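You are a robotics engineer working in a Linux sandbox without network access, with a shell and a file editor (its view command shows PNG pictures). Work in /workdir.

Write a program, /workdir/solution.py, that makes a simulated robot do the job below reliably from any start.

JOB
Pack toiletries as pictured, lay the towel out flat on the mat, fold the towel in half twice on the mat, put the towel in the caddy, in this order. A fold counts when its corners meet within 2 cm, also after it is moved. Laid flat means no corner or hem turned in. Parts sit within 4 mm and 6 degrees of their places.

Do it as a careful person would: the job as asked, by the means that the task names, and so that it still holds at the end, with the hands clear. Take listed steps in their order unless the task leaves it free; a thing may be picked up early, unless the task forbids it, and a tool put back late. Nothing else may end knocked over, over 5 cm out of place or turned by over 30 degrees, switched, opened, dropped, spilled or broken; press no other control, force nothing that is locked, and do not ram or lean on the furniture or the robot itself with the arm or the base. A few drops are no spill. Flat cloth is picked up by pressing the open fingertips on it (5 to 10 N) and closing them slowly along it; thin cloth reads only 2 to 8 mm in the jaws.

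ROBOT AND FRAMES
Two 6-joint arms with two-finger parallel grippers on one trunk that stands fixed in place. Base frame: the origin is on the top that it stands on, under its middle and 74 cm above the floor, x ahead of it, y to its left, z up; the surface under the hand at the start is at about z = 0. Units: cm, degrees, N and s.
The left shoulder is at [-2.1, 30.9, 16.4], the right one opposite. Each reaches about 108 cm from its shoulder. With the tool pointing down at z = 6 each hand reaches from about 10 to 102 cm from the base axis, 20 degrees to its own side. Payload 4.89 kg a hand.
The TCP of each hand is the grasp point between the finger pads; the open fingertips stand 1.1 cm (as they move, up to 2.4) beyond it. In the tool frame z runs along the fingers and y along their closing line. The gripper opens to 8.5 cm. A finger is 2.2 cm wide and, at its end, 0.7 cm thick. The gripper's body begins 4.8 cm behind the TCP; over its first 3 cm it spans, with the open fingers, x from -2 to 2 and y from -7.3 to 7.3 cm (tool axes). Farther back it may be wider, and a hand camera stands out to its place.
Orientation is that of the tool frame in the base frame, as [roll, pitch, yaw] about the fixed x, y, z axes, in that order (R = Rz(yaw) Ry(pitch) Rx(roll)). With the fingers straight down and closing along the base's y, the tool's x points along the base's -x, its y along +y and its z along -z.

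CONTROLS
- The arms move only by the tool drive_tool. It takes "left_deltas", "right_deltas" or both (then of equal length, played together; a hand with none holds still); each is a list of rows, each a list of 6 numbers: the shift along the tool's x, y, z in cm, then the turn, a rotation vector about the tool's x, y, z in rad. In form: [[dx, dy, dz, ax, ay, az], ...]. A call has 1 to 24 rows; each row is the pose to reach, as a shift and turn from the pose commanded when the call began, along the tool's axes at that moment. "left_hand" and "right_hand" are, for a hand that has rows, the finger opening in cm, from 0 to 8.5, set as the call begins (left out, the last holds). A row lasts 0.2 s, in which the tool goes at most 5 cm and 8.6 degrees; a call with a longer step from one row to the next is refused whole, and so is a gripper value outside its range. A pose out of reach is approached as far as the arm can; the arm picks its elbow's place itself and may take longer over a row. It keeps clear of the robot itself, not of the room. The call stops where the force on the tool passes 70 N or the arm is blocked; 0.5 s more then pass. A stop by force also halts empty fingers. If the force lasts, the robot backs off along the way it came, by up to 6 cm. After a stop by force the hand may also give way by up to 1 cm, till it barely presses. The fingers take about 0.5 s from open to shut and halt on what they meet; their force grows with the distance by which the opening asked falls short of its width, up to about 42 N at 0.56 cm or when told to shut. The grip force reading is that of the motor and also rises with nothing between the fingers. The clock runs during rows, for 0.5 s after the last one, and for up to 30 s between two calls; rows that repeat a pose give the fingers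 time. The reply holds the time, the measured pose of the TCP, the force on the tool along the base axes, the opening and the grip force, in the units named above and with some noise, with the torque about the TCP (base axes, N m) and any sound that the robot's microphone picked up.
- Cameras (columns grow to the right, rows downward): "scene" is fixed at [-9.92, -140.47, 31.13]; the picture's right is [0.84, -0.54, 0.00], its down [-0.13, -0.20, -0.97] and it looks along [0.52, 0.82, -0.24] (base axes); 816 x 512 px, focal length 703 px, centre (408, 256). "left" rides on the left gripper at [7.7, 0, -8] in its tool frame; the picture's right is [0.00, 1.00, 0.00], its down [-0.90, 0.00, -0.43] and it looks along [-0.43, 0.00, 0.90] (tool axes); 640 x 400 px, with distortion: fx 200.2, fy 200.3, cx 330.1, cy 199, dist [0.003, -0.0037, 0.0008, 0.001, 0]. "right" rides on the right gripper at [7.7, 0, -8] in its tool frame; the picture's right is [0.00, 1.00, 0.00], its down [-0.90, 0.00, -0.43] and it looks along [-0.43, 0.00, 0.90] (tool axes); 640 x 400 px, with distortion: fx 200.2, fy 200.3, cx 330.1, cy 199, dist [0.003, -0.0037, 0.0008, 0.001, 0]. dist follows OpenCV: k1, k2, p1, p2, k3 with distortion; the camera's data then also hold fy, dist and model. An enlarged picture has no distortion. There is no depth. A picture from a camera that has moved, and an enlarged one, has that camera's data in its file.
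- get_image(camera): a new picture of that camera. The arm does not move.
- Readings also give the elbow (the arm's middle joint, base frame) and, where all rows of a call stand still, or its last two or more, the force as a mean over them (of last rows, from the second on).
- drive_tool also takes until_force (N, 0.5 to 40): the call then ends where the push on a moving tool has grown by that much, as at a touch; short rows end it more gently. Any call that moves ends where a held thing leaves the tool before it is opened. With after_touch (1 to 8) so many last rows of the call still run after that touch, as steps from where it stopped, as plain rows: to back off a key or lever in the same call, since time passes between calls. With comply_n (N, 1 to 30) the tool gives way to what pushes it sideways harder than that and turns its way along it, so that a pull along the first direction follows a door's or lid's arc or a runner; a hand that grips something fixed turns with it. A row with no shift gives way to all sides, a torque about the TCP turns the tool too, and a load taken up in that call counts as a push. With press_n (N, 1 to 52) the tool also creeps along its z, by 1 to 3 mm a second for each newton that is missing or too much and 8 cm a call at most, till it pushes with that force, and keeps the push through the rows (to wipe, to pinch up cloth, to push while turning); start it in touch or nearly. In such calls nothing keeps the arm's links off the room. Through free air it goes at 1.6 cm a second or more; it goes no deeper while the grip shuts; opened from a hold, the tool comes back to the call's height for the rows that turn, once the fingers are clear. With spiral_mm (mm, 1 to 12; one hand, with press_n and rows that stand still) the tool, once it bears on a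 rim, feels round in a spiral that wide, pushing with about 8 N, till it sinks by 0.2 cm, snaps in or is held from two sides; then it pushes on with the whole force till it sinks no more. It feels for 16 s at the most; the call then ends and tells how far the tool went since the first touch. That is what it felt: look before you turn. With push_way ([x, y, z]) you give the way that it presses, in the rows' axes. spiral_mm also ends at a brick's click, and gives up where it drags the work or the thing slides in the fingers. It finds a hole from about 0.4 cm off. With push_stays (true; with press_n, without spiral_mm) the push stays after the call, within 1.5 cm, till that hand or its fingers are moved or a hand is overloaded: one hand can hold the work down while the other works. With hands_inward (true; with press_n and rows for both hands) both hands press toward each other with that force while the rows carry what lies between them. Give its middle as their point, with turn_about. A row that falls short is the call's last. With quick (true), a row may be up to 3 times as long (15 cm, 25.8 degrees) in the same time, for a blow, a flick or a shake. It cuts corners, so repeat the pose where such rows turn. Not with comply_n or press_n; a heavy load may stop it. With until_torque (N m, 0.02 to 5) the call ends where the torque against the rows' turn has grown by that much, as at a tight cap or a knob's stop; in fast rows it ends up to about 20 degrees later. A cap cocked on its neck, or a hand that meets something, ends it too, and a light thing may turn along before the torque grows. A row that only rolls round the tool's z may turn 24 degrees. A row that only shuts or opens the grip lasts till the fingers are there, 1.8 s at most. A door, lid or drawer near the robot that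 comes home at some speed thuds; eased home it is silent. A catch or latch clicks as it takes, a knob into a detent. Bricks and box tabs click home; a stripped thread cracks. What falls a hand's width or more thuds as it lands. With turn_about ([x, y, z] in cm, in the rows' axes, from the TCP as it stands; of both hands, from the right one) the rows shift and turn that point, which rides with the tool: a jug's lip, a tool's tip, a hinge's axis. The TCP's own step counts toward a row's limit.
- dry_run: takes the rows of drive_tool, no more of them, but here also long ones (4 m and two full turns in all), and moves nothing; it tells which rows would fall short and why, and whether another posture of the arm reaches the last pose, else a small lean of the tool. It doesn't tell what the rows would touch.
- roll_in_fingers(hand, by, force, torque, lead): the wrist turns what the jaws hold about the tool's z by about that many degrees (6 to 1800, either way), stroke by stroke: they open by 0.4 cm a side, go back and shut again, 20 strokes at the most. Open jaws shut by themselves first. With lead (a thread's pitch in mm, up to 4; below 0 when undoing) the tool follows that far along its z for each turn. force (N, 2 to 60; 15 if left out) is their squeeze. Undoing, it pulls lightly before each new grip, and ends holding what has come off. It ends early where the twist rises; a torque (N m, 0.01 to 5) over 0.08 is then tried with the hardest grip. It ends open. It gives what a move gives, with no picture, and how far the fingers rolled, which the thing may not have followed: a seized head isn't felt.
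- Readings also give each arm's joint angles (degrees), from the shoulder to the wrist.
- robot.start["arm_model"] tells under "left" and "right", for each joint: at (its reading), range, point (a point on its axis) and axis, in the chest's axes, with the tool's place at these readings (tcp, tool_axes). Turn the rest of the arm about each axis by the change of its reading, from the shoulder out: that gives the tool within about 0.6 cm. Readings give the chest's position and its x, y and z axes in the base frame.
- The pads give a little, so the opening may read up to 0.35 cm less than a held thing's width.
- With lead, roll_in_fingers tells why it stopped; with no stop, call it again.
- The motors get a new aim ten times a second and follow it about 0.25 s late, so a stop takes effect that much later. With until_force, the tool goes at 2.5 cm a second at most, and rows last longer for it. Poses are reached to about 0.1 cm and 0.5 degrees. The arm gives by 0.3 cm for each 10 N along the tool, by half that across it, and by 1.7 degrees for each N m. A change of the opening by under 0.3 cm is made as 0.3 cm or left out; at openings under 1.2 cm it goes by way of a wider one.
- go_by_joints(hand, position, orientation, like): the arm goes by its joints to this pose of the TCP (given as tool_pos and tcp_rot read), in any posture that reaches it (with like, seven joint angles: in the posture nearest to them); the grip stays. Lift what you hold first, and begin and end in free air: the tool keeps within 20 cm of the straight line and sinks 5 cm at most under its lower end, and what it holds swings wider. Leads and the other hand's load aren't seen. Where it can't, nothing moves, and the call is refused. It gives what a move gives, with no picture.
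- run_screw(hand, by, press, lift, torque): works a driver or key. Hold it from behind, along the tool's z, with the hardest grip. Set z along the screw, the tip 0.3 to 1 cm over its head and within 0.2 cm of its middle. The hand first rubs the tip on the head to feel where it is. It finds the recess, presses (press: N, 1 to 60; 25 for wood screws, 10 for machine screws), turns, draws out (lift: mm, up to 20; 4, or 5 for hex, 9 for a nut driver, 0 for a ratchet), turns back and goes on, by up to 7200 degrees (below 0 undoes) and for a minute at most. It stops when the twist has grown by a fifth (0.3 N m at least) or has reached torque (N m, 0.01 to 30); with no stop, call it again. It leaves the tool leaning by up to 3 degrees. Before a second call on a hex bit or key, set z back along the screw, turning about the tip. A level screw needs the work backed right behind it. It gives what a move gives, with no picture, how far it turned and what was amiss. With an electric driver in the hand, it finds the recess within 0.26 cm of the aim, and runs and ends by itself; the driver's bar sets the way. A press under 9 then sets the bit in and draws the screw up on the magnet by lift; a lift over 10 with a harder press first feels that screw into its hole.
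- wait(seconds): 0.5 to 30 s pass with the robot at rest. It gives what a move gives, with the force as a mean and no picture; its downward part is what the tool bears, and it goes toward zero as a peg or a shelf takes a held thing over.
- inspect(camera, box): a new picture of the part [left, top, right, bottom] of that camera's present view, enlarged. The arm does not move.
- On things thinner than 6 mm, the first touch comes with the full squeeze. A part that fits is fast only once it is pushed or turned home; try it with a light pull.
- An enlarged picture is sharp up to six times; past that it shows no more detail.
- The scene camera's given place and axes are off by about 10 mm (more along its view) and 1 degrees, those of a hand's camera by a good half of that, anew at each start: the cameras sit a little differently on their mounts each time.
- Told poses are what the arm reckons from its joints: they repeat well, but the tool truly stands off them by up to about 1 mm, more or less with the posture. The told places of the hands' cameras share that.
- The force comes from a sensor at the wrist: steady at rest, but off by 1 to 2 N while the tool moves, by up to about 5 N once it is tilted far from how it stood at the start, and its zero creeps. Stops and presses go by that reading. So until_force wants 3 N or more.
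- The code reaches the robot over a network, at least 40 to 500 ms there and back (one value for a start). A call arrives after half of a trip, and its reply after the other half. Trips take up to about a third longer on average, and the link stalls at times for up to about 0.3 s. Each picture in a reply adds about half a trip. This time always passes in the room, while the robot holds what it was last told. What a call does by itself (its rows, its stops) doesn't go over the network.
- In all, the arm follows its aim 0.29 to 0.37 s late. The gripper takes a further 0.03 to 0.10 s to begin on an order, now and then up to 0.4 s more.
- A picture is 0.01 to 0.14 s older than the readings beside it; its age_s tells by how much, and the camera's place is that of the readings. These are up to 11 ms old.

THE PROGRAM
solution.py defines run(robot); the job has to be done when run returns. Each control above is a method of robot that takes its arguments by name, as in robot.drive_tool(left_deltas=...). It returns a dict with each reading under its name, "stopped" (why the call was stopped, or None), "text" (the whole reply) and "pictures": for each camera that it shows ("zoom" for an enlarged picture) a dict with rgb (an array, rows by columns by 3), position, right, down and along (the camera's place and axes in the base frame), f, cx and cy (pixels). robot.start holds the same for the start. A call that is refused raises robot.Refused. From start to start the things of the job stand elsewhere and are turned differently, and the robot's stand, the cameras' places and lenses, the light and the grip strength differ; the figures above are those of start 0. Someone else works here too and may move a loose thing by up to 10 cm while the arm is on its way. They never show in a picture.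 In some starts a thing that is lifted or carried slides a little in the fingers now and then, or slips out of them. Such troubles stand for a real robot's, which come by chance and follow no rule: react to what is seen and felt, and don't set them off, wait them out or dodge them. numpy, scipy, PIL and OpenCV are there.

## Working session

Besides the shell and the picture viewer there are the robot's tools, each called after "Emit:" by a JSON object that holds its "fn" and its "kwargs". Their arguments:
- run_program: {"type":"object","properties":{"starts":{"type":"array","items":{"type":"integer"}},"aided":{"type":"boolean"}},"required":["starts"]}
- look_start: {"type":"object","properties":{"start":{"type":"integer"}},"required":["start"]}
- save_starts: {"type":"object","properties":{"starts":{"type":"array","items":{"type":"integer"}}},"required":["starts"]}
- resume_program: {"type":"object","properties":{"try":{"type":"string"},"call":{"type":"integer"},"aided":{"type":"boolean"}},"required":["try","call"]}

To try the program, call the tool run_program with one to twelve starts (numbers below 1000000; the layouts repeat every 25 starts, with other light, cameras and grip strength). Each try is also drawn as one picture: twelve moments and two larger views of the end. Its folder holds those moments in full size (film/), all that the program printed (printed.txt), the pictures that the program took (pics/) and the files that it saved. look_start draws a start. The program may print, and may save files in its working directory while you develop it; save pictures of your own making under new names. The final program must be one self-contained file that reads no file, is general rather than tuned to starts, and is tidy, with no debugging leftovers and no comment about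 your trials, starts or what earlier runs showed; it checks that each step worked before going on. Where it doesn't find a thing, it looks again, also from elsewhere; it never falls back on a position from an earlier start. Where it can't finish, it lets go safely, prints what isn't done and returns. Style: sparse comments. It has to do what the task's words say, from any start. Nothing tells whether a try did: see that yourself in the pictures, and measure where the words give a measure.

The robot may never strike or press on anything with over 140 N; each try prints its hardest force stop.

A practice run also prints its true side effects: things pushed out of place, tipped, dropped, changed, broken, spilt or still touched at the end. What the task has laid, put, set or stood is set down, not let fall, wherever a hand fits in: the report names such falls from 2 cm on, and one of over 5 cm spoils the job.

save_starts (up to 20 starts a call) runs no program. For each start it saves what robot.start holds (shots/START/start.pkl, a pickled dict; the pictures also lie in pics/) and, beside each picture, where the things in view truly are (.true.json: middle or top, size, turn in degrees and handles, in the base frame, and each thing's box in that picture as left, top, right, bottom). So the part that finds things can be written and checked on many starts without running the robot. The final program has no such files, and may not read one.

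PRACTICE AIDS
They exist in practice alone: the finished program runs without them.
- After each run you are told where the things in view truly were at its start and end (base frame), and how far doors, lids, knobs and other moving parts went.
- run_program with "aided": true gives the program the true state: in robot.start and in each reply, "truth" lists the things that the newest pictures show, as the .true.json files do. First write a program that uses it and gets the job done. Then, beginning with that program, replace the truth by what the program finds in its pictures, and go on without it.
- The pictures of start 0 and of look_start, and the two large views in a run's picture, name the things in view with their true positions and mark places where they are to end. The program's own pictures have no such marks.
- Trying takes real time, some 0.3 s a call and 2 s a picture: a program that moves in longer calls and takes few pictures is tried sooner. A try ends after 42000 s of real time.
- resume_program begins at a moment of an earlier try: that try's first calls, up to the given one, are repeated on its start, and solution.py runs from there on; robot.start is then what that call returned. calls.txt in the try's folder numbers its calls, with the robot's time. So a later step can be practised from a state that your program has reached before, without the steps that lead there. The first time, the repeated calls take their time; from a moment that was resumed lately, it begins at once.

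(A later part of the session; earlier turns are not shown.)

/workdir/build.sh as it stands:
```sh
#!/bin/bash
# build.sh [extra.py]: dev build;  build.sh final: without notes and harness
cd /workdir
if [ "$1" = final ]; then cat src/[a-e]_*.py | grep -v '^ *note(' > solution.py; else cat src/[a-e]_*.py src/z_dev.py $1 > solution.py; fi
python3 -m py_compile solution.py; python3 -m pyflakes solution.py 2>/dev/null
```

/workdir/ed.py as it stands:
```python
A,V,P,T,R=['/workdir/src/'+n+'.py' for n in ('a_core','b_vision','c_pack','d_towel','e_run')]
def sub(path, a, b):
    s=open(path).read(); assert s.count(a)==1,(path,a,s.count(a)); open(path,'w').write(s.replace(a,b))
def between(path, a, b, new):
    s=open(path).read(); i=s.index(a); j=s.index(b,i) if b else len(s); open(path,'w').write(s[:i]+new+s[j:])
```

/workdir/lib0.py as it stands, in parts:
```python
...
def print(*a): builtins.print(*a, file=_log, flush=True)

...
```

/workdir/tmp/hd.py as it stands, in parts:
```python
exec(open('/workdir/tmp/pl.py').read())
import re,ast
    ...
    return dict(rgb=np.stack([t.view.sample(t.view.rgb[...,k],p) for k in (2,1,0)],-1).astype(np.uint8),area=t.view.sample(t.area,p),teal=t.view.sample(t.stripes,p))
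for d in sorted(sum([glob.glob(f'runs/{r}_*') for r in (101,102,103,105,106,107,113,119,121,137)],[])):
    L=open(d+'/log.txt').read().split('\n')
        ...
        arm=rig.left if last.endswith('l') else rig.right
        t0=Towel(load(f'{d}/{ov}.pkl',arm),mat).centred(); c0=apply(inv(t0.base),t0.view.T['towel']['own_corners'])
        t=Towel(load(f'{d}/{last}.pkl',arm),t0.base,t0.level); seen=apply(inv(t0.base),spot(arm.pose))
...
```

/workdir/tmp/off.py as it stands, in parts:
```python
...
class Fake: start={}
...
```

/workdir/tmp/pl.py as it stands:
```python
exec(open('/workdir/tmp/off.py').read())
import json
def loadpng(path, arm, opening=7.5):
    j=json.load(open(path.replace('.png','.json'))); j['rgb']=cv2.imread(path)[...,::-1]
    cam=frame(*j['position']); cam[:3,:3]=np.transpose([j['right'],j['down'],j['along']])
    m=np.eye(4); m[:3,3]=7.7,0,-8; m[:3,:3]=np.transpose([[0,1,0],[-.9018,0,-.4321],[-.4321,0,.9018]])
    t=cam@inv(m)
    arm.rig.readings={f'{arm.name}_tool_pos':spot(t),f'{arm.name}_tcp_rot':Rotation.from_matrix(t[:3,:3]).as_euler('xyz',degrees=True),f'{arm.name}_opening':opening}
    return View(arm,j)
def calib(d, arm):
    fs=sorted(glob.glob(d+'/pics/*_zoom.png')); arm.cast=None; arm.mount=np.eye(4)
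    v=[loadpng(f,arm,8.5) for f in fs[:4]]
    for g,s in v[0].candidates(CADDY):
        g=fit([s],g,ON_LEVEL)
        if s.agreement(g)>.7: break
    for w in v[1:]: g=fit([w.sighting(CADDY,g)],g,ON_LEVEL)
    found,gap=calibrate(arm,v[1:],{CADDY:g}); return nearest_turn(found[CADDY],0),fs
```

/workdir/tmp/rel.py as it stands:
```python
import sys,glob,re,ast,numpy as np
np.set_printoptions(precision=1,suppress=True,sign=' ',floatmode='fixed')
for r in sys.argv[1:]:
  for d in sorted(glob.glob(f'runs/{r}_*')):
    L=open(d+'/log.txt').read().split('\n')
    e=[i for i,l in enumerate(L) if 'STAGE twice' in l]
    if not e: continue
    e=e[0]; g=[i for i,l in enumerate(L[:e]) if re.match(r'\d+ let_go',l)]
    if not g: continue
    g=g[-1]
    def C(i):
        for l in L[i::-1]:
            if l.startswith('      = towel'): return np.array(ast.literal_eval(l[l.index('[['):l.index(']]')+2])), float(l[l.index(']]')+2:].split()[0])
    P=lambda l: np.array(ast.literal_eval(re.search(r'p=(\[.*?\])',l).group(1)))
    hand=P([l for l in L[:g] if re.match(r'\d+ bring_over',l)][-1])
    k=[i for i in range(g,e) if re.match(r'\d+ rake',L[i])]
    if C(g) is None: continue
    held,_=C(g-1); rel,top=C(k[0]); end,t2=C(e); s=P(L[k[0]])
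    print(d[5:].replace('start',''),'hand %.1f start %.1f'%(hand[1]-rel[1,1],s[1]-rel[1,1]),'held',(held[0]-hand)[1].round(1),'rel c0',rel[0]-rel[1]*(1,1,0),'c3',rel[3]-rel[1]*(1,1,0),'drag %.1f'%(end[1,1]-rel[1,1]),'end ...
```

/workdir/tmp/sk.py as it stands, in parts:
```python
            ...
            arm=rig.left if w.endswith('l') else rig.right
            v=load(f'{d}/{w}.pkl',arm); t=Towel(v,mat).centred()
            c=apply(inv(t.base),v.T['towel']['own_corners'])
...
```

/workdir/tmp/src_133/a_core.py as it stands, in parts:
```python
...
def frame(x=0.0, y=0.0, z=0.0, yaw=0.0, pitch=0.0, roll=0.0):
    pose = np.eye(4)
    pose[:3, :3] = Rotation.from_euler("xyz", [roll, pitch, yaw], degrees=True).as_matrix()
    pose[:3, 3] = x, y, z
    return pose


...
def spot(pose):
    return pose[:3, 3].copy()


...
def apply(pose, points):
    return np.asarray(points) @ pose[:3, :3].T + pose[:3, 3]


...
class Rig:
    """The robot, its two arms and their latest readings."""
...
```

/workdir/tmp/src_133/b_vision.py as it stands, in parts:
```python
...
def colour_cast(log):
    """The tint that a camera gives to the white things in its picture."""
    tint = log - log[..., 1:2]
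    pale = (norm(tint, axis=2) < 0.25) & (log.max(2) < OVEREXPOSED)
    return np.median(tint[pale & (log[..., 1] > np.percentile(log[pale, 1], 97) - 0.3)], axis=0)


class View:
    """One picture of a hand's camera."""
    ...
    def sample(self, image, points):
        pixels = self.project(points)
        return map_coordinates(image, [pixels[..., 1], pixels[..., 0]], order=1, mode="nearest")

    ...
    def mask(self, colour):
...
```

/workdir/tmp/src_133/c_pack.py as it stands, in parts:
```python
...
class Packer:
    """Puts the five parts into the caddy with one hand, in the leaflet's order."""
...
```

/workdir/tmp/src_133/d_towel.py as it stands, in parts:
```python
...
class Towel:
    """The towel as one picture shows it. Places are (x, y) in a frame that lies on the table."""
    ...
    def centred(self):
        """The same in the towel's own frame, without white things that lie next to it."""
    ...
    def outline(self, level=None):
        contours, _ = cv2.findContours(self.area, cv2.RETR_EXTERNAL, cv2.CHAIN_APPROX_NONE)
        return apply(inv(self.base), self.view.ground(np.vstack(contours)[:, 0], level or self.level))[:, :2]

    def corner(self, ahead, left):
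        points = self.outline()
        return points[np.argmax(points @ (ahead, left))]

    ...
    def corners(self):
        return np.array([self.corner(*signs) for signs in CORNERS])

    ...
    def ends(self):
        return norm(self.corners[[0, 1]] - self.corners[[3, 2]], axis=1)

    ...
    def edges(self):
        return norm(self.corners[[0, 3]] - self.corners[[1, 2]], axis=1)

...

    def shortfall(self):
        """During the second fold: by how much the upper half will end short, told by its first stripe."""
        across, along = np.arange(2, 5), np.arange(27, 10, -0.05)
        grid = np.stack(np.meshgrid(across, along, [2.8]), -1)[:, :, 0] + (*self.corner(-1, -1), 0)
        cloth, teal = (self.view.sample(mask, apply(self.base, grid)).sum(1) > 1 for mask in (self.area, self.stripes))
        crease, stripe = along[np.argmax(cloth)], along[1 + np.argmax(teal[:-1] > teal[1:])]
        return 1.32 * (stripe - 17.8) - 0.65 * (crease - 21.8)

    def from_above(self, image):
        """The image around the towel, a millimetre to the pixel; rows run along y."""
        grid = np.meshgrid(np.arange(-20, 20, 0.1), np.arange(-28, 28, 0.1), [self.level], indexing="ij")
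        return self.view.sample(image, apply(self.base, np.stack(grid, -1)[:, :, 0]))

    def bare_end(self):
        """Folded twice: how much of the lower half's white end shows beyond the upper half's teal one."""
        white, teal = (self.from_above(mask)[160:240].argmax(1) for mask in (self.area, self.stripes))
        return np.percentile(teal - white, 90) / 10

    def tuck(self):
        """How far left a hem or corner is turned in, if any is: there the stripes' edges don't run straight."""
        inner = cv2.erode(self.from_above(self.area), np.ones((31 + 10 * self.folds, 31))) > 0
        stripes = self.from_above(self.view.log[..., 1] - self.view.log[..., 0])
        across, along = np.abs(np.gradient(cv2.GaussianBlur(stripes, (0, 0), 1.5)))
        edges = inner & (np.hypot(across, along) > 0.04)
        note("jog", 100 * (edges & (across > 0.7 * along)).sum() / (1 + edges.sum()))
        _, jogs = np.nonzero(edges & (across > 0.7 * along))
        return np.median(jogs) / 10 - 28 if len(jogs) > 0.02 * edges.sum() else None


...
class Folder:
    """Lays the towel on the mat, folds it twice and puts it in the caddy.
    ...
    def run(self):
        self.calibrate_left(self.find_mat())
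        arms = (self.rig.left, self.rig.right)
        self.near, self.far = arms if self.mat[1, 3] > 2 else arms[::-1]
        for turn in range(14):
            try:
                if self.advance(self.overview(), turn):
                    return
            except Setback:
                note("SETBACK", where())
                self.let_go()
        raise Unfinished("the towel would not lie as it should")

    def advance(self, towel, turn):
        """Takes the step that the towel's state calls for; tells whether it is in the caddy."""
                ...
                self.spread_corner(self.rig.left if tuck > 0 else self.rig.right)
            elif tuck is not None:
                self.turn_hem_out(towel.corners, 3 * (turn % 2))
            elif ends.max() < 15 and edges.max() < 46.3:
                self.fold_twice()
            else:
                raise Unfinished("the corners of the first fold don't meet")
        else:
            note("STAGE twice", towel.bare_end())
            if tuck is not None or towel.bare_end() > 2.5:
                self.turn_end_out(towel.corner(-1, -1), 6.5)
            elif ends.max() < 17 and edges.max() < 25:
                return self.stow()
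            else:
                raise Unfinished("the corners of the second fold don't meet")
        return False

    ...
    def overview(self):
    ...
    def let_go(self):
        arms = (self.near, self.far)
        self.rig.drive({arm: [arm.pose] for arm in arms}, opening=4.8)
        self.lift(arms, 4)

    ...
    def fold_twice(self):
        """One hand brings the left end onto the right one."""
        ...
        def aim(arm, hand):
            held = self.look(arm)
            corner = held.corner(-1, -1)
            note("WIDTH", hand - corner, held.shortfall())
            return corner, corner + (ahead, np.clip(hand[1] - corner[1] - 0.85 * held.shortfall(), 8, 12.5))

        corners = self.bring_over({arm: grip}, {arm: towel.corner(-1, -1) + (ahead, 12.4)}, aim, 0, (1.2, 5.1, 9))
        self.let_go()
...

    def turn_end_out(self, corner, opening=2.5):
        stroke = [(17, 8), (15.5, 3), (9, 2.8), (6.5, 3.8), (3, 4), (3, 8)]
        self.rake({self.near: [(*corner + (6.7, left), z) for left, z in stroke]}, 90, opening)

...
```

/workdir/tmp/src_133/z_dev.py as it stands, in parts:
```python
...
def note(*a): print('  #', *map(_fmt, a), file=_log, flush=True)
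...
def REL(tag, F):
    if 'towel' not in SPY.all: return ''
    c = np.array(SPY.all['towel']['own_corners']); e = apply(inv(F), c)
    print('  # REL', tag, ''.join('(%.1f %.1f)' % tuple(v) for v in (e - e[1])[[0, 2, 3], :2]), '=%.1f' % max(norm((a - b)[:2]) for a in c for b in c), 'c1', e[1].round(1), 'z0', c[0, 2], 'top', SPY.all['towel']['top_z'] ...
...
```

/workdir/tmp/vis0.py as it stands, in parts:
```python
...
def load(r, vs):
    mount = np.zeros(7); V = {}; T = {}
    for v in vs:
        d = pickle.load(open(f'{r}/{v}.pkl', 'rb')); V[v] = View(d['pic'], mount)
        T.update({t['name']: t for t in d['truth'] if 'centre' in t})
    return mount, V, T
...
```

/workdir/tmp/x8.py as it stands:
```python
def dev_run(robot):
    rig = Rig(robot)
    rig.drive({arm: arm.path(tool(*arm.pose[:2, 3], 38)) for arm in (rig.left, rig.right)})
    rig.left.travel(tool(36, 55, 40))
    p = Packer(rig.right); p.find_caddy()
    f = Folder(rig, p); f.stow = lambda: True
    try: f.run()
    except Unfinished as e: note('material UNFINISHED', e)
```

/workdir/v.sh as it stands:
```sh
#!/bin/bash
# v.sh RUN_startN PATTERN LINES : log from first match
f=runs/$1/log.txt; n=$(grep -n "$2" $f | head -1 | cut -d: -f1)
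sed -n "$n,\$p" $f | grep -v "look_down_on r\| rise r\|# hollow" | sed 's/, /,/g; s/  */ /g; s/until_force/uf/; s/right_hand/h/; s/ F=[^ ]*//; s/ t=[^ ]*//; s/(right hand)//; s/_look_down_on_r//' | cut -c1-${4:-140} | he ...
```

View /workdir/tmp/m.jpg

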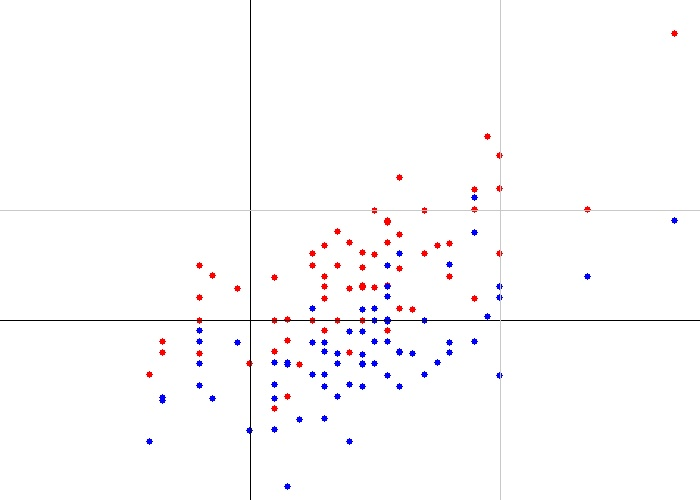

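```bash
cd /workdir && cat > tmp/e.py <<'EOF'
from ed import *
between(T,'    def shortfall(self):','    def from_above','''    def miss(self):
        """During the second fold: how far ahead and left of its goal the upper half will end.
        Its first stripe tells, with the crease and the near hem."""
        across, along = np.arange(-3, 4, 0.05), np.arange(27, 12, -0.05)
        grid = np.stack(np.meshgrid(across, along, [2.8]), -1)[:, :, 0] + (*self.corner(-1, -1), 0)
        cloth, teal = (self.view.sample(mask, apply(self.base, grid)) for mask in (self.area, self.stripes))
        on_cloth, on_teal = (mask[:, across > 2].mean(1) > 0.5 for mask in (cloth, teal))
        first, last = np.argmax(on_teal), 1 + np.argmax(on_teal[:-1] > on_teal[1:])
        crease, hem = along[np.argmax(on_cloth)], across[np.argmax(cloth[-1])]
        stripe_end = across[-1 - np.argmin(teal[(3 * first + last) // 4, ::-1])]
        note("MISS", stripe_end, hem)
        return np.array([0.58 * stripe_end + 0.72 * hem + 0.25, 1.32 * (along[last] - 17.8) - 0.65 * (crease - 21.8)])

''')
sub(T,'''            corner = held.corner(-1, -1)
            note("WIDTH", hand - corner, held.shortfall())
            return corner, corner + (ahead, np.clip(hand[1] - corner[1] - 0.85 * held.shortfall(), 8, 12.5))
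''','''            corner = held.corner(-1, -1)
            note("WIDTH", hand - corner, held.miss(), ahead)
            x, y = hand - corner - (1, 0.85) * held.miss()
            return corner, corner + (ahead + np.clip(0.7 * (x - ahead), -1.3, 1), np.clip(y, 8, 12.5))
''')
sub(T,'''        self.let_go()
        self.turn_end_out(corners[arm])
''','''        self.let_go()
        hand = apply(inv(towel.base), spot(arm.pose))
        self.turn_end_out(corners[arm], max(15.5, hand[1] - corners[arm][1] + 4.7), 2.5)
''')
sub(T,'''    def turn_end_out(self, corner, opening=2.5):
        stroke = [(17, 8), (15.5, 3),''','''    def turn_end_out(self, corner, landing, opening):
        """The fingers come down behind the end that lies turned back, and roll it over."""
        stroke = [(landing + 1.5, 8), (landing, 3),''')
sub(T,'self.turn_end_out(towel.corner(-1, -1), 6.5)','self.turn_end_out(towel.corner(-1, -1), 15.5, 6.5)')
EOF
PYTHONPATH=. python3 tmp/e.py
cat > tmp/q3.py <<'EOF'
import json, glob
def dev_run(robot):
    rig = Rig(robot); f = Folder(rig, Packer(rig.right)); f.near, f.far = arm, _ = rig.left, rig.right
    f.mat = frame(38.5, 17)
    ws = sorted(glob.glob('/workdir/runs/137_start616/w*_l.pkl'))
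    arm.mount = pickle.load(open(ws[-1], 'rb'))['mount']
    arm.cast = colour_cast(np.log(cv2.GaussianBlur(pickle.load(open(ws[0], 'rb'))['pic']['rgb'].astype(np.float32), (0, 0), .8) + 6))
    d = pickle.load(open([w for w in ws if 'overview' in w][0], 'rb')); now = rig.readings; rig.readings = d['st']
    f.towel = t = Towel(View(arm, d['pic']), f.mat).centred(); rig.readings = now
    g = apply(inv(t.base), spot(arm.pose))
    f.approach = f.pinch = lambda *a: None; f.look_closely = lambda *a: (0, g[1] + 4.2)
    f.fold_twice(); del f.approach
    t = f.overview(); note('STAGE twice', t.ends, REL('end', t.base))
EOF
./build.sh tmp/q3.py
```

```text
(no output)
```

Emit:
{"fn": "resume_program", "kwargs": {"try": "133_start616", "call": 178, "aided": true}}

```text
start 616: the program ran to its end; ended at 380 s after 15 calls; force stops 0; side effects: none; picture: runs/140_start616/film.png
truly, at the start (base frame, cm): caddy middle [36.0, -41.6, 1.6], turned -90.0 degrees; soap dish middle [31.5, -18.5, 1.3], turned -90.0 degrees; pink soap middle [40.0, -18.5, 1.6], turned -85.0 degrees; travel shampoo middle [46.0, -26.6, 5.1], turned 0.0 degrees; soap dish lid middle [48.3, -18.5, 1.5], turned -90.0 degrees; shampoo cap middle [35.0, -26.6, 1.3], turned 90.0 degrees; towel middle [38.4, 29.2, 0.4], its own corners [[26.7, 53.2, 0.3], [22.6, 9.3, 0.4], [50.0, 5.8, 0.4], [53.2, 49.7, 0.9]], 100% lying open; mat top [38.5, 17.0, 0.2], turned -90.0 degrees; caddy top [31.3, -41.6, 0.4], turned -90.0 degrees; caddy leaflet middle [64.6, -32.0, 13.3], turned -90.0 degrees; white toiletry tray middle [40.0, -21.0, 0.6], turned -90.0 degrees
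truly, at the end (base frame, cm): caddy middle [36.0, -41.6, 1.6], turned -90.0 degrees; soap dish middle [48.8, -37.9, 1.3], turned -90.0 degrees; travel shampoo middle [48.7, -47.5, 5.1], turned -90.0 degrees; soap dish lid middle [48.8, -37.9, 2.6], turned -90.0 degrees; shampoo cap middle [48.7, -47.5, 9.5], turned 89.0 degrees; towel middle [35.9, 9.6, 1.4], its own corners [[29.0, -0.5, 2.2], [29.8, -0.2, 0.4], [29.2, -0.8, 1.1], [29.8, -1.4, 1.5]], 26% lying open; mat top [38.5, 17.0, 0.2], turned -90.0 degrees; caddy top [31.3, -41.6, 0.4], turned -90.0 degrees; caddy leaflet middle [64.6, -32.0, 13.3], turned -90.0 degrees; white toiletry tray middle [40.0, -21.0, 0.6], turned -90.0 degrees; mosquito trap middle [47.0, 54.5, 6.8], turned -90.0 degrees
```

```bash
cd /workdir && ./v.sh 140_start616 "" 80 | grep -v "^ = [^t]\|= travel\|^w0" | uniq
```

```text
1 bring_over l p=[36.46,8.25,7.52] r=[-180.0,0.2,179.9] o=0.85 g=36.5 
 = towel [[32.9,13.6,4.1],[29.8,-0.2,0.5],[29.2,-0.8,1.5],[32.1,12.7,5.3]] 7.7 0.25
 # MISS 1.35 0.20
 # WIDTH [7.01 9.69] [ 1.18 -2.58] 6.88
 # MISS 1.35 0.20
3 bring_over l p=[35.42,10.41,7.54] r=[-179.9,0.1,179.9] o=0.85 g=36.4 
 = towel [[31.8,15.7,3.8],[29.8,-0.2,0.5],[29.2,-0.8,1.5],[30.9,14.7,5.2]] 7.7 0.26
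 # MISS 1.35 -0.45
 # WIDTH [ 6.08 11.93] [ 0.71 -4.06] 6.88
 # MISS 1.35 -0.45
5 bring_over l p=[35.24,11.06,7.48] r=[-179.9,0.1,179.9] o=0.85 g=36.4 
 = towel [[31.6,16.3,3.7],[29.8,-0.2,0.5],[29.2,-0.8,1.5],[30.6,15.3,5.2]] 7.7 0.26
 # MISS 1.40 -0.75
 # WIDTH [ 5.84 12.56] [ 0.52 -3.46] 6.88
 # MISS 1.40 -0.75
7 bring_over l p=[35.22,10.97,7.47] r=[-180.0,0.1,179.4] o=0.85 g=36.4 
8 let_go l p=[35.23,10.97,7.47] r=[179.9,-0.4,179.4] o=4.84 g=0.0 {'left_hand': 4.8,'h': 4.8} 
8 let_go r p=[40.09,-44.96,28.17] r=[-179.8,0.0,-179.9] o=4.76 g=0.0 {'left_hand': 4.8,'h': 4.8} 
 = towel [[30.0,15.7,3.0],[29.8,-0.2,0.5],[29.2,-0.8,1.5],[29.2,13.3,3.6]] 4.3 0.26
9 lift l p=[35.19,10.94,11.49] r=[179.9,-0.4,179.4] o=4.84 g=0.2 
9 lift r p=[40.09,-44.96,32.17] r=[-179.9,0.0,-179.9] o=4.76 g=0.1 
10 rake l p=[36.18,17.19,10.3] r=[179.9,0.0,89.8] o=2.52 g=0.0 {'left_hand': 2.5} 
11 rake l p=[35.94,1.32,6.25] r=[179.9,-0.1,89.8] o=2.52 g=0.0 {'left_hand': 2.5} 
 = towel [[30.3,2.2,7.1],[29.8,-0.2,0.4],[29.2,-0.8,1.2],[29.9,-1.4,1.5]] 7.1 0.26
12 rake l p=[36.01,1.44,10.3] r=[179.9,0.0,89.8] o=2.52 g=0.0 
 = towel [[29.0,-0.5,2.2],[29.8,-0.2,0.4],[29.2,-0.8,1.1],[29.8,-1.4,1.5]] 3.5 0.26
13 park r p=[40.03,-44.96,28.03] r=[-179.8,0.0,-179.9] o=4.76 g=0.1 
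14 overview l p=[41.47,20.95,28.02] r=[179.8,0.0,180.0] o=8.52 g=0.0 {'left_hand': 8.5} 
 # REL end (-0.8 -0.3)(-0.6 -0.6)(-0.0 -1.2) =1.2 c1 [-6.3 -9.3 0.4] z0 2.2 top 3.5
 # STAGE twice [13.89 14.18] 
```

```bash
cd /workdir && cat > tmp/e.py <<'EOF'
from ed import *
sub(T,'np.clip(0.7 * (x - ahead), -1.3, 1)','np.clip((x - ahead) / 2, -1, 0.6)')
sub(T,'        note("MISS", stripe_end, hem)\n','')
EOF
PYTHONPATH=. python3 tmp/e.py; ./build.sh tmp/x8.py
```

```text
(no output)
```

Emit:
{"fn": "run_program", "kwargs": {"starts": [314,322,323,309,405,410,319,311,300,324], "aided": true}}

```text
start 314: the program ran to its end; ended at 171 s after 76 calls; force stops 0; side effects: none; picture: runs/141_start314/film.png
truly, at the start (base frame, cm): caddy middle [33.2, -91.1, 1.6], turned -89.0 degrees; soap dish middle [31.5, -68.5, 1.3], turned -90.0 degrees; pink soap middle [40.0, -68.5, 1.6], turned -85.0 degrees; travel shampoo middle [46.0, -76.6, 5.1], turned 0.0 degrees; soap dish lid middle [48.3, -68.5, 1.5], turned -90.0 degrees; shampoo cap middle [35.0, -76.6, 1.3], turned 90.0 degrees; towel middle [33.8, -19.8, 0.4], its own corners [[23.7, 5.0, 0.8], [16.6, -38.5, 0.3], [43.6, -44.0, 0.4], [50.4, -0.5, 0.3]], 100% lying open; mat top [38.5, -33.0, 0.2], turned -90.0 degrees; caddy top [28.5, -91.2, 0.4], turned -89.0 degrees; mosquito trap middle [47.0, 4.5, 6.8], turned -90.0 degrees; emergency lantern middle [47.3, 16.4, 7.5], turned -90.0 degrees; green lead middle [32.0, 13.8, 0.2]; wifi router middle [48.1, 27.8, 7.3], turned -90.0 degrees; white toiletry tray middle [40.0, -71.0, 0.6], turned -90.0 degrees; green small plug middle [34.2, 28.5, 0.5], turned 0.0 degrees
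truly, at the end (base frame, cm): caddy middle [33.2, -91.1, 1.6], turned -89.0 degrees; soap dish middle [31.5, -68.5, 1.3], turned -90.0 degrees; pink soap middle [40.0, -68.5, 1.6], turned -85.0 degrees; travel shampoo middle [46.0, -76.6, 5.1], turned 0.0 degrees; soap dish lid middle [48.3, -68.5, 1.5], turned -90.0 degrees; shampoo cap middle [35.0, -76.6, 1.3], turned 90.0 degrees; towel middle [35.4, -41.2, 1.3], its own corners [[28.7, -50.7, 2.2], [29.1, -51.4, 0.4], [28.9, -52.0, 1.0], [29.1, -52.1, 1.6]], 28% lying open; mat top [38.5, -33.0, 0.2], turned -90.0 degrees; caddy top [28.5, -91.2, 0.4], turned -89.0 degrees; charging chart middle [63.9, 39.0, 18.7], turned -90.0 degrees; battery pack middle [47.1, 61.2, 6.9], turned -90.0 degrees; wifi router middle [48.1, 27.8, 7.3], turned -90.0 degrees; green small plug middle [34.2, 28.5, 0.5], turned 0.0 degrees; green wide plug middle [29.8, 28.7, 0.5], turned 0.0 degrees; yellow small plug middle [24.7, 24.2, 0.6], turned 0.0 degrees; emergency lantern middle [47.3, 16.4, 7.5], turned -90.0 degrees

start 322: the program ran to its end; ended at 187 s after 75 calls; force stops 0; side effects: none; picture: runs/141_start322/film.png
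truly, at the start (base frame, cm): caddy middle [33.6, -51.5, 1.6], turned -89.0 degrees; soap dish middle [27.7, -28.7, 1.3], turned -88.0 degrees; pink soap middle [36.2, -28.4, 1.6], turned -83.0 degrees; travel shampoo middle [42.4, -36.4, 5.1], turned 2.0 degrees; soap dish lid middle [44.5, -28.2, 1.5], turned -88.0 degrees; shampoo cap middle [31.4, -36.7, 1.3], turned 92.0 degrees; towel middle [37.8, 19.6, 0.4], its own corners [[24.6, 42.9, 0.8], [23.2, -1.1, 0.4], [50.7, -3.1, 0.4], [50.7, 39.8, 1.3]], 100% lying open; mat top [38.5, 7.0, 0.2], turned -90.0 degrees; caddy top [28.9, -51.6, 0.4], turned -89.0 degrees; caddy leaflet middle [64.6, -42.0, 13.3], turned -90.0 degrees; white toiletry tray middle [36.3, -30.9, 0.6], turned -88.0 degrees
truly, at the end (base frame, cm): caddy middle [33.6, -51.5, 1.6], turned -89.0 degrees; soap dish middle [27.7, -28.7, 1.3], turned -88.0 degrees; pink soap middle [36.2, -28.4, 1.6], turned -83.0 degrees; travel shampoo middle [42.4, -36.4, 5.1], turned 2.0 degrees; soap dish lid middle [44.5, -28.2, 1.5], turned -88.0 degrees; shampoo cap middle [31.4, -36.7, 1.3], turned 92.0 degrees; towel middle [35.9, -0.9, 1.4], its own corners [[30.1, -10.8, 2.3], [29.9, -11.0, 0.4], [29.3, -11.6, 1.0], [30.5, -12.5, 1.5]], 28% lying open; mat top [38.5, 7.0, 0.2], turned -90.0 degrees; caddy top [28.9, -51.6, 0.4], turned -89.0 degrees; caddy leaflet middle [64.6, -42.0, 13.3], turned -90.0 degrees; white toiletry tray middle [36.3, -30.9, 0.6], turned -88.0 degrees; mosquito trap middle [46.9, 44.6, 6.8], turned -91.0 degrees

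start 323: the program ran to its end; ended at 161 s after 75 calls; force stops 0; side effects: none; picture: runs/141_start323/film.png
truly, at the start (base frame, cm): caddy middle [36.0, -43.1, 1.6], turned -91.0 degrees; soap dish middle [31.5, -18.5, 1.3], turned -90.0 degrees; pink soap middle [40.0, -18.5, 1.6], turned -85.0 degrees; travel shampoo middle [46.0, -26.6, 5.1], turned 0.0 degrees; soap dish lid middle [48.3, -18.5, 1.5], turned -90.0 degrees; shampoo cap middle [35.0, -26.6, 1.3], turned 90.0 degrees; towel middle [33.5, 29.6, 0.4], its own corners [[16.9, 50.6, 0.4], [22.3, 6.8, 0.4], [49.8, 9.3, 0.4], [43.9, 52.7, 0.1]], 100% lying open; mat top [38.5, 17.0, 0.2], turned -90.0 degrees; caddy top [31.3, -43.0, 0.4], turned -91.0 degrees; caddy leaflet middle [64.6, -32.0, 13.3], turned -90.0 degrees; white toiletry tray middle [40.0, -21.0, 0.6], turned -90.0 degrees
truly, at the end (base frame, cm): caddy middle [36.0, -43.1, 1.6], turned -91.0 degrees; soap dish middle [31.5, -18.5, 1.3], turned -90.0 degrees; pink soap middle [40.0, -18.5, 1.6], turned -85.0 degrees; travel shampoo middle [46.0, -26.6, 5.1], turned 0.0 degrees; soap dish lid middle [48.3, -18.5, 1.5], turned -90.0 degrees; shampoo cap middle [35.0, -26.6, 1.3], turned 90.0 degrees; towel middle [35.0, 9.0, 1.3], its own corners [[28.3, -1.1, 2.1], [28.6, -0.9, 0.4], [28.5, -1.6, 1.0], [29.1, -2.3, 1.4]], 28% lying open; mat top [38.5, 17.0, 0.2], turned -90.0 degrees; caddy top [31.3, -43.0, 0.4], turned -91.0 degrees; caddy leaflet middle [64.6, -32.0, 13.3], turned -90.0 degrees; white toiletry tray middle [40.0, -21.0, 0.6], turned -90.0 degrees; mosquito trap middle [46.7, 53.7, 6.8], turned -85.0 degrees

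start 309: the program ran to its end; ended at 207 s after 88 calls; force stops 0; side effects: none; picture: runs/141_start309/film.png
truly, at the start (base frame, cm): caddy middle [33.4, -92.8, 1.6], turned -93.0 degrees; soap dish middle [28.5, -68.5, 1.3], turned -91.0 degrees; pink soap middle [37.0, -68.7, 1.6], turned -86.0 degrees; travel shampoo middle [42.8, -76.9, 5.1], turned -1.0 degrees; soap dish lid middle [45.3, -68.9, 1.5], turned -91.0 degrees; shampoo cap middle [31.8, -76.7, 1.3], turned 89.0 degrees; towel middle [42.1, -21.4, 0.4], its own corners [[27.9, 1.2, 0.3], [28.6, -43.0, 0.4], [56.2, -43.2, 0.4], [54.9, 0.8, 0.8]], 100% lying open; mat top [38.5, -33.0, 0.2], turned -90.0 degrees; caddy top [28.7, -92.5, 0.4], turned -93.0 degrees; mosquito trap middle [46.7, 4.7, 6.8], turned -93.0 degrees; emergency lantern middle [47.3, 16.4, 7.5], turned -90.0 degrees; green lead middle [32.0, 13.8, 0.2]; white toiletry tray middle [37.0, -71.2, 0.6], turned -91.0 degrees; wifi router middle [48.1, 27.8, 7.3], turned -90.0 degrees; yellow lead middle [22.5, 10.3, 0.2]
truly, at the end (base frame, cm): caddy middle [33.4, -92.8, 1.6], turned -93.0 degrees; soap dish middle [28.5, -68.5, 1.3], turned -91.0 degrees; pink soap middle [37.0, -68.7, 1.6], turned -86.0 degrees; travel shampoo middle [42.8, -76.9, 5.1], turned -1.0 degrees; soap dish lid middle [45.3, -68.9, 1.5], turned -91.0 degrees; shampoo cap middle [31.8, -76.7, 1.3], turned 89.0 degrees; towel middle [35.6, -40.8, 1.4], its own corners [[29.2, -50.7, 2.1], [29.6, -51.3, 0.4], [29.5, -51.6, 1.0], [29.7, -51.9, 1.5]], 28% lying open; mat top [38.5, -33.0, 0.2], turned -90.0 degrees; caddy top [28.7, -92.5, 0.4], turned -93.0 degrees; charging chart middle [63.9, 39.0, 18.7], turned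 -90.0 degrees; wifi router middle [48.1, 27.8, 7.3], turned -90.0 degrees; green small plug middle [34.2, 28.5, 0.5], turned 0.0 degrees; green wide plug middle [29.8, 28.7, 0.5], turned 0.0 degrees; yellow small plug middle [24.7, 24.2, 0.6], turned 0.0 degrees; emergency lantern middle [47.3, 16.4, 7.5], turned -90.0 degrees; yellow wide plug middle [20.3, 24.2, 0.5], turned 0.0 degrees

start 405: the program ran to its end; ended at 172 s after 73 calls; force stops 0; side effects: none; picture: runs/141_start405/film.png
truly, at the start (base frame, cm): caddy middle [36.5, -41.8, 1.6], turned -90.0 degrees; soap dish middle [31.5, -18.5, 1.3], turned -90.0 degrees; pink soap middle [40.0, -18.5, 1.6], turned -85.0 degrees; travel shampoo middle [46.0, -26.6, 5.1], turned 0.0 degrees; soap dish lid middle [48.3, -18.5, 1.5], turned -90.0 degrees; shampoo cap middle [35.0, -26.6, 1.3], turned 90.0 degrees; towel middle [32.9, 29.8, 0.4], its own corners [[20.5, 53.7, 0.5], [17.4, 9.7, 0.5], [44.8, 6.7, 0.4], [47.3, 49.9, 0.4]], 100% lying open; mat top [38.5, 17.0, 0.2], turned -90.0 degrees; caddy top [31.8, -41.8, 0.4], turned -90.0 degrees; caddy leaflet middle [64.7, -31.9, 13.3], turned -90.0 degrees; white toiletry tray middle [40.0, -21.0, 0.6], turned -90.0 degrees; mosquito trap middle [47.0, 54.5, 6.8], turned -90.0 degrees
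truly, at the end (base frame, cm): caddy middle [36.5, -41.8, 1.6], turned -90.0 degrees; soap dish middle [31.5, -18.5, 1.3], turned -90.0 degrees; pink soap middle [40.0, -18.5, 1.6], turned -85.0 degrees; travel shampoo middle [46.0, -26.6, 5.1], turned 0.0 degrees; soap dish lid middle [48.3, -18.5, 1.5], turned -90.0 degrees; shampoo cap middle [35.0, -26.6, 1.3], turned 90.0 degrees; towel middle [35.5, 9.0, 1.4], its own corners [[29.3, -1.1, 2.2], [30.0, -1.4, 0.4], [29.1, -1.7, 1.1], [29.7, -2.2, 1.6]], 28% lying open; mat top [38.5, 17.0, 0.2], turned -90.0 degrees; caddy top [31.8, -41.8, 0.4], turned -90.0 degrees; caddy leaflet middle [64.7, -31.9, 13.3], turned -90.0 degrees; white toiletry tray middle [40.0, -21.0, 0.6], turned -90.0 degrees; mosquito trap middle [47.0, 54.5, 6.8], turned -90.0 degrees

start 410: the program ran to its end; ended at 210 s after 81 calls; force stops 0; side effects: none; picture: runs/141_start410/film.png
truly, at the start (base frame, cm): caddy middle [33.9, -93.4, 1.6], turned -89.0 degrees; soap dish middle [32.1, -69.2, 1.3], turned -90.0 degrees; pink soap middle [40.6, -69.3, 1.6], turned -85.0 degrees; travel shampoo middle [46.6, -77.4, 5.1], turned 0.0 degrees; soap dish lid middle [48.9, -69.3, 1.5], turned -90.0 degrees; shampoo cap middle [35.6, -77.4, 1.3], turned 90.0 degrees; towel middle [31.8, -20.9, 0.4], its own corners [[19.0, 2.7, 0.6], [16.7, -41.3, 0.4], [44.2, -43.8, 0.4], [46.3, -0.2, 0.3]], 100% lying open; mat top [38.5, -33.0, 0.2], turned -90.0 degrees; caddy top [29.2, -93.5, 0.4], turned -89.0 degrees; mosquito trap middle [47.0, 4.5, 6.8], turned -90.0 degrees; emergency lantern middle [47.3, 16.4, 7.5], turned -90.0 degrees; green lead middle [32.0, 13.8, 0.2]; yellow lead middle [22.5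, 10.3, 0.2]; white toiletry tray middle [40.6, -71.8, 0.6], turned -90.0 degrees
truly, at the end (base frame, cm): caddy middle [33.9, -93.4, 1.6], turned -89.0 degrees; soap dish middle [32.1, -69.2, 1.3], turned -90.0 degrees; pink soap middle [40.6, -69.3, 1.6], turned -85.0 degrees; travel shampoo middle [46.6, -77.4, 5.1], turned 0.0 degrees; soap dish lid middle [48.9, -69.3, 1.5], turned -90.0 degrees; shampoo cap middle [35.6, -77.4, 1.3], turned 90.0 degrees; towel middle [35.0, -40.7, 1.4], its own corners [[28.4, -50.8, 2.2], [28.9, -50.7, 0.4], [28.5, -51.3, 1.0], [28.7, -51.6, 1.5]], 27% lying open; mat top [38.5, -33.0, 0.2], turned -90.0 degrees; caddy top [29.2, -93.5, 0.4], turned -89.0 degrees; charging chart middle [63.9, 39.0, 18.7], turned -90.0 degrees; battery pack middle [47.1, 61.2, 6.9], turned -90.0 degrees; wifi router middle [48.1, 27.8, 7.3], turned -90.0 degrees; green small plug middle [34.2, 28.5, 0.5], turned 0.0 degrees; green wide plug middle [29.8, 28.7, 0.5], turned 0.0 degrees; yellow small plug middle [24.7, 24.2, 0.6], turned 0.0 degrees; emergency lantern middle [47.3, 16.4, 7.5], turned -90.0 degrees

start 319: the program ran to its end; ended at 183 s after 78 calls; force stops 0; side effects: none; picture: runs/141_start319/film.png
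truly, at the start (base frame, cm): caddy middle [36.5, -37.1, 1.6], turned -92.0 degrees; soap dish middle [22.2, -14.2, 1.3], turned -87.0 degrees; pink soap middle [30.7, -13.8, 1.6], turned -82.0 degrees; travel shampoo middle [37.1, -21.6, 5.1], turned 3.0 degrees; soap dish lid middle [39.0, -13.4, 1.5], turned -87.0 degrees; shampoo cap middle [26.1, -22.1, 1.3], turned 93.0 degrees; towel middle [37.0, 34.7, 0.5], its own corners [[17.9, 53.5, 0.3], [27.9, 11.3, 0.4], [54.9, 16.2, 0.4], [44.6, 54.8, 2.0]], 100% lying open; mat top [38.5, 22.0, 0.2], turned -90.0 degrees; caddy top [31.8, -36.9, 0.4], turned -92.0 degrees; caddy leaflet middle [64.6, -27.0, 13.3], turned -90.0 degrees; white toiletry tray middle [30.8, -16.3, 0.6], turned -87.0 degrees; mosquito trap middle [47.0, 59.5, 6.8], turned -90.0 degrees
truly, at the end (base frame, cm): caddy middle [36.5, -37.1, 1.6], turned -92.0 degrees; soap dish middle [22.2, -14.2, 1.3], turned -87.0 degrees; pink soap middle [30.7, -13.8, 1.6], turned -82.0 degrees; travel shampoo middle [37.1, -21.6, 5.1], turned 3.0 degrees; soap dish lid middle [39.0, -13.4, 1.5], turned -87.0 degrees; shampoo cap middle [26.1, -22.1, 1.3], turned 93.0 degrees; towel middle [35.6, 15.0, 1.4], its own corners [[29.7, 4.6, 2.3], [30.2, 4.3, 0.4], [29.8, 4.0, 1.2], [30.4, 3.6, 1.7]], 27% lying open; mat top [38.5, 22.0, 0.2], turned -90.0 degrees; caddy top [31.8, -36.9, 0.4], turned -92.0 degrees; caddy leaflet middle [64.6, -27.0, 13.3], turned -90.0 degrees; mosquito trap middle [47.0, 59.5, 6.8], turned -90.0 degrees; white toiletry tray middle [30.8, -16.3, 0.6], turned -87.0 degrees

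start 311: the program ran to its end; ended at 176 s after 78 calls; force stops 0; side effects: none; picture: runs/141_start311/film.png
truly, at the start (base frame, cm): caddy middle [36.2, -42.0, 1.6], turned -91.0 degrees; soap dish middle [31.5, -18.5, 1.3], turned -90.0 degrees; pink soap middle [40.0, -18.5, 1.6], turned -85.0 degrees; travel shampoo middle [46.0, -26.6, 5.1], turned 0.0 degrees; soap dish lid middle [48.3, -18.5, 1.5], turned -90.0 degrees; shampoo cap middle [35.0, -26.6, 1.3], turned 90.0 degrees; towel middle [39.2, 30.2, 0.4], its own corners [[28.8, 53.8, 0.6], [22.9, 10.6, 0.4], [50.3, 6.9, 0.4], [54.8, 50.3, 0.9]], 100% lying open; mat top [38.5, 17.0, 0.2], turned -90.0 degrees; caddy top [31.5, -41.9, 0.4], turned -91.0 degrees; caddy leaflet middle [64.6, -32.0, 13.3], turned -90.0 degrees; white toiletry tray middle [40.0, -21.0, 0.6], turned -90.0 degrees
truly, at the end (base frame, cm): caddy middle [36.2, -42.0, 1.6], turned -91.0 degrees; soap dish middle [31.5, -18.5, 1.3], turned -90.0 degrees; pink soap middle [40.0, -18.5, 1.6], turned -85.0 degrees; travel shampoo middle [46.0, -26.6, 5.1], turned 0.0 degrees; soap dish lid middle [48.3, -18.5, 1.5], turned -90.0 degrees; shampoo cap middle [35.0, -26.6, 1.3], turned 90.0 degrees; towel middle [35.0, 9.7, 1.4], its own corners [[29.2, -0.8, 2.2], [29.2, -0.7, 0.4], [29.0, -1.1, 1.1], [29.4, -1.5, 1.5]], 27% lying open; mat top [38.5, 17.0, 0.2], turned -90.0 degrees; caddy top [31.5, -41.9, 0.4], turned -91.0 degrees; caddy leaflet middle [64.6, -32.0, 13.3], turned -90.0 degrees; white toiletry tray middle [40.0, -21.0, 0.6], turned -90.0 degrees; mosquito trap middle [47.1, 54.8, 6.8], turned -89.0 degrees

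start 300: the program ran to its end; ended at 188 s after 78 calls; force stops 0; side effects: none; picture: runs/141_start300/film.png
truly, at the start (base frame, cm): caddy middle [29.4, -91.4, 1.6], turned -90.0 degrees; soap dish middle [29.2, -68.5, 1.3], turned -92.0 degrees; pink soap middle [37.7, -68.8, 1.6], turned -87.0 degrees; travel shampoo middle [43.5, -77.0, 5.1], turned -2.0 degrees; soap dish lid middle [46.0, -69.0, 1.5], turned -92.0 degrees; shampoo cap middle [32.5, -76.7, 1.3], turned 88.0 degrees; towel middle [33.1, -20.3, 0.4], its own corners [[21.3, 3.8, 0.3], [17.3, -40.1, 0.5], [44.6, -43.6, 0.4], [48.3, -0.3, 0.3]], 100% lying open; mat top [38.5, -33.0, 0.2], turned -90.0 degrees; caddy top [24.7, -91.4, 0.4], turned -90.0 degrees; mosquito trap middle [47.0, 4.5, 6.8], turned -90.0 degrees; white toiletry tray middle [37.7, -71.3, 0.6], turned -92.0 degrees; emergency lantern middle [47.3, 16.4, 7.5], turned -90.0 degrees; green lead middle [32.0, 13.8, 0.2]; yellow lead middle [22.5, 10.3, 0.2]; wifi router middle [48.1, 27.8, 7.3], turned -90.0 degrees; caddy leaflet middle [64.6, -82.0, 13.3], turned -90.0 degrees
truly, at the end (base frame, cm): caddy middle [29.4, -91.4, 1.6], turned -90.0 degrees; soap dish middle [29.2, -68.5, 1.3], turned -92.0 degrees; pink soap middle [37.7, -68.8, 1.6], turned -87.0 degrees; travel shampoo middle [43.5, -77.0, 5.1], turned -2.0 degrees; soap dish lid middle [46.0, -69.0, 1.5], turned -92.0 degrees; shampoo cap middle [32.5, -76.7, 1.3], turned 88.0 degrees; towel middle [35.4, -40.8, 1.4], its own corners [[29.1, -50.7, 2.2], [29.3, -51.1, 0.4], [29.0, -51.6, 1.0], [29.5, -51.9, 1.5]], 27% lying open; mat top [38.5, -33.0, 0.2], turned -90.0 degrees; caddy top [24.7, -91.4, 0.4],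 turned -90.0 degrees; charging chart middle [63.9, 39.0, 18.7], turned -90.0 degrees; battery pack middle [47.1, 61.2, 6.9], turned -90.0 degrees; wifi router middle [48.1, 27.8, 7.3], turned -90.0 degrees; green small plug middle [34.2, 28.5, 0.5], turned 0.0 degrees; green wide plug middle [29.8, 28.7, 0.5], turned 0.0 degrees; yellow small plug middle [24.7, 24.2, 0.6], turned 0.0 degrees; emergency lantern middle [47.3, 16.4, 7.5], turned -90.0 degrees

start 324: the program ran to its end; ended at 212 s after 86 calls; force stops 0; side effects: none; picture: runs/141_start324/film.png
truly, at the start (base frame, cm): caddy middle [34.4, -61.9, 1.6], turned -93.0 degrees; soap dish middle [29.7, -38.5, 1.3], turned -90.0 degrees; pink soap middle [38.2, -38.5, 1.6], turned -85.0 degrees; travel shampoo middle [44.3, -46.5, 5.1], turned 0.0 degrees; soap dish lid middle [46.5, -38.4, 1.5], turned -90.0 degrees; shampoo cap middle [33.3, -46.6, 1.3], turned 90.0 degrees; towel middle [37.8, 11.1, 0.5], its own corners [[23.9, 33.9, 0.9], [24.3, -10.3, 0.4], [51.9, -10.5, 0.4], [49.6, 30.0, 0.4]], 100% lying open; mat top [38.5, -3.0, 0.2], turned -90.0 degrees; caddy top [29.7, -61.7, 0.4], turned -93.0 degrees; white toiletry tray middle [38.2, -41.0, 0.6], turned -90.0 degrees
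truly, at the end (base frame, cm): caddy middle [34.4, -61.9, 1.6], turned -93.0 degrees; soap dish middle [29.7, -38.5, 1.3], turned -90.0 degrees; pink soap middle [38.2, -38.5, 1.6], turned -85.0 degrees; travel shampoo middle [44.3, -46.5, 5.1], turned 0.0 degrees; soap dish lid middle [46.5, -38.4, 1.5], turned -90.0 degrees; shampoo cap middle [33.3, -46.6, 1.3], turned 90.0 degrees; towel middle [35.6, -10.7, 1.3], its own corners [[29.1, -20.8, 2.2], [29.4, -20.8, 0.4], [29.3, -21.7, 1.0], [29.6, -21.7, 1.5]], 29% lying open; mat top [38.5, -3.0, 0.2], turned -90.0 degrees; caddy top [29.7, -61.7, 0.4], turned -93.0 degrees; emergency lantern middle [47.3, 46.4, 7.5], turned -90.0 degrees; wifi router middle [48.1, 57.8, 7.3], turned -90.0 degrees; mosquito trap middle [46.8, 34.3, 6.8], turned -88.0 degrees; green lead middle [32.0, 43.8, 0.2]; green small plug middle [34.2, 58.5, 0.5], turned 0.0 degrees; yellow lead middle [22.5, 40.3, 0.2]; yellow wide plug middle [20.3, 54.2, 0.5], turned 0.0 degrees
```

```bash
cd /workdir && python3 tmp/rel.py 141 | sed -E 's/held.*drag/drag/'; for d in runs/141_*; do echo -n "${d: -3} "; sed -n '/STAGE once/,$p' $d/log.txt | grep WIDTH | sed 's/  # WIDTH//; s/  */ /g' | awk '{a=$NF; $NF=""; printf "%s|", $0} END{print a}'; done; grep -l "SETBACK\|UNFIN" runs/141_*/log.txt
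```

```text
141_300 hand 8.1 start 16.2 drag 0.0 end [-0.2  0.4] [ 0.5 -0.3] 3.5
141_309 hand 10.2 start 16.6 drag 0.0 end [-0.4  0.6] [ 0.2 -0.3] 3.3
141_311 hand 10.7 start 16.9 drag 0.0 end [ 0.0 -0.1] [ 0.4 -0.4] 3.3
141_314 hand 8.3 start 16.2 drag 0.0 end [-0.4  0.7] [ 0.2 -0.1] 3.3
141_319 hand 10.0 start 16.6 drag 0.0 end [-0.5  0.3] [ 0.6 -0.4] 3.4
141_322 hand 8.2 start 16.1 drag 0.0 end [ 0.2  0.2] [ 1.2 -0.9] 3.4
141_323 hand 9.6 start 15.9 drag 0.0 end [-0.3 -0.2] [ 0.6 -0.7] 3.5
141_324 hand 9.8 start 16.1 drag 0.0 end [-0.3  0.0] [ 0.3  0.0] 3.1
141_405 hand 9.8 start 16.3 drag 0.0 end [-0.7  0.3] [ 0.6 -0.5] 3.5
141_410 hand 10.5 start 16.7 drag 0.0 end [-0.5 -0.1] [ 0.2 -0.3] 3.4
300 [6.7 9.96] [-0.11 1.12] |[6.82 8.96] [-0.04 0.06] |6.81
309 [6.49 9.86] [ 0.25 -0.8 ] |[ 6.44 10.54] [-0.02 -0.13] |6.59
311 [ 6.6 10.19] [ 0.31 -0.99] |[ 6.44 11.11] [ 0.11 -0.3 ] |6.67
314 [ 6.58 10.19] [-0.25 0.99] |[6.82 9.24] [-0.09 0.3 ] |6.59
319 [ 6.54 10.43] [ 0.09 -0.03] |6.94
322 [6.99 9.83] [0.22 0.79] |[6.92 9.12] [ 0.25 -0. ] |7.02
323 [ 6.17 10.33] [-0.5 -0.26] |[ 6.69 10.48] [-0.18 -0.33] |6.67
324 [ 6.32 10.1 ] [-0.46 -0.47] |[ 6.75 10.51] [-0.35 -0.24] |6.68
405 [ 7.13 10.28] [ 0.36 -0.26] |7.24
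410 [6.63 9.75] [ 0.01 -0.93] |[ 6.77 10.52] [ 0.09 -0.56] |[ 6.73 11.04] [-0.07 -0.37] |6.80
```

```bash
cd /workdir && cat > tmp/e.py <<'EOF'
from ed import *
sub(T,'0.72 * hem + 0.25,','0.72 * hem + 0.12,')
sub(T,'''    def tuck(self):''','''    def open_end(self):
        """Folded twice: the width of the open end, which grows as the halves lie askew."""
        x, y = self.outline().T
        return np.ptp(x[y < y.min() + 4])

    def tuck(self):''')
sub(T,'elif ends.max() < 17 and edges.max() < 25:','elif towel.open_end() < 15.3 and edges.max() < 25:')
sub(T,'note("STAGE twice", towel.bare_end())','note("STAGE twice", towel.bare_end(), towel.open_end())')
EOF
PYTHONPATH=. python3 tmp/e.py
cat > tmp/sk2.py <<'EOF'
exec(open('/workdir/tmp/pl.py').read())
import re
rig=Rig(Fake()); R=[]
for d in sorted(sum([glob.glob(f'runs/{r}_*') for r in (101,102,103,105,106,107,113,119,121,134,135,137,140,141)],[])):
    w=None; mat=frame(38.5,17)
    for l in open(d+'/log.txt').read().split('\n'):
        if re.match(r'w\d+',l): w=l
        if l.startswith('  # mat ['): mat=frame(*map(float,l[l.index('[')+1:l.index(']')].split()))
        if 'STAGE twice' in l:
            v=load(f'{d}/{w}.pkl',rig.left if w.endswith('l') else rig.right); t=Towel(v,mat).centred()
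            if 'towel' not in v.T or t.tuck() is not None or t.bare_end()>2.5: continue
            c=apply(inv(t.base),v.T['towel']['own_corners'])
            R.append((round(t.open_end(),2),d[5:].replace('start',''),round(max(norm((a-b)[:2]) for a in c for b in c),1),round(t.ends.max(),1)))
R.sort(); print(len(R),np.median([r[0] for r in R])); [print(*r) for r in R[-14:]]
EOF
python3 tmp/sk2.py
```

```text
97 14.18
14.64 107_322 1.5 14.3
14.7 107_313 1.6 13.6
14.72 119_319 1.6 13.7
14.78 101_41 2.1 14.8
14.8 107_320 1.4 13.8
14.88 113_405 1.2 13.9
14.93 121_319 1.6 13.7
15.0 101_54 1.5 14.6
15.03 106_314 1.6 14.9
15.27 101_30 1.6 13.7
15.59 134_616 3.0 15.7
15.62 134_616 3.0 15.7
15.78 135_616 3.0 15.9
15.83 134_616 3.0 14.5
```

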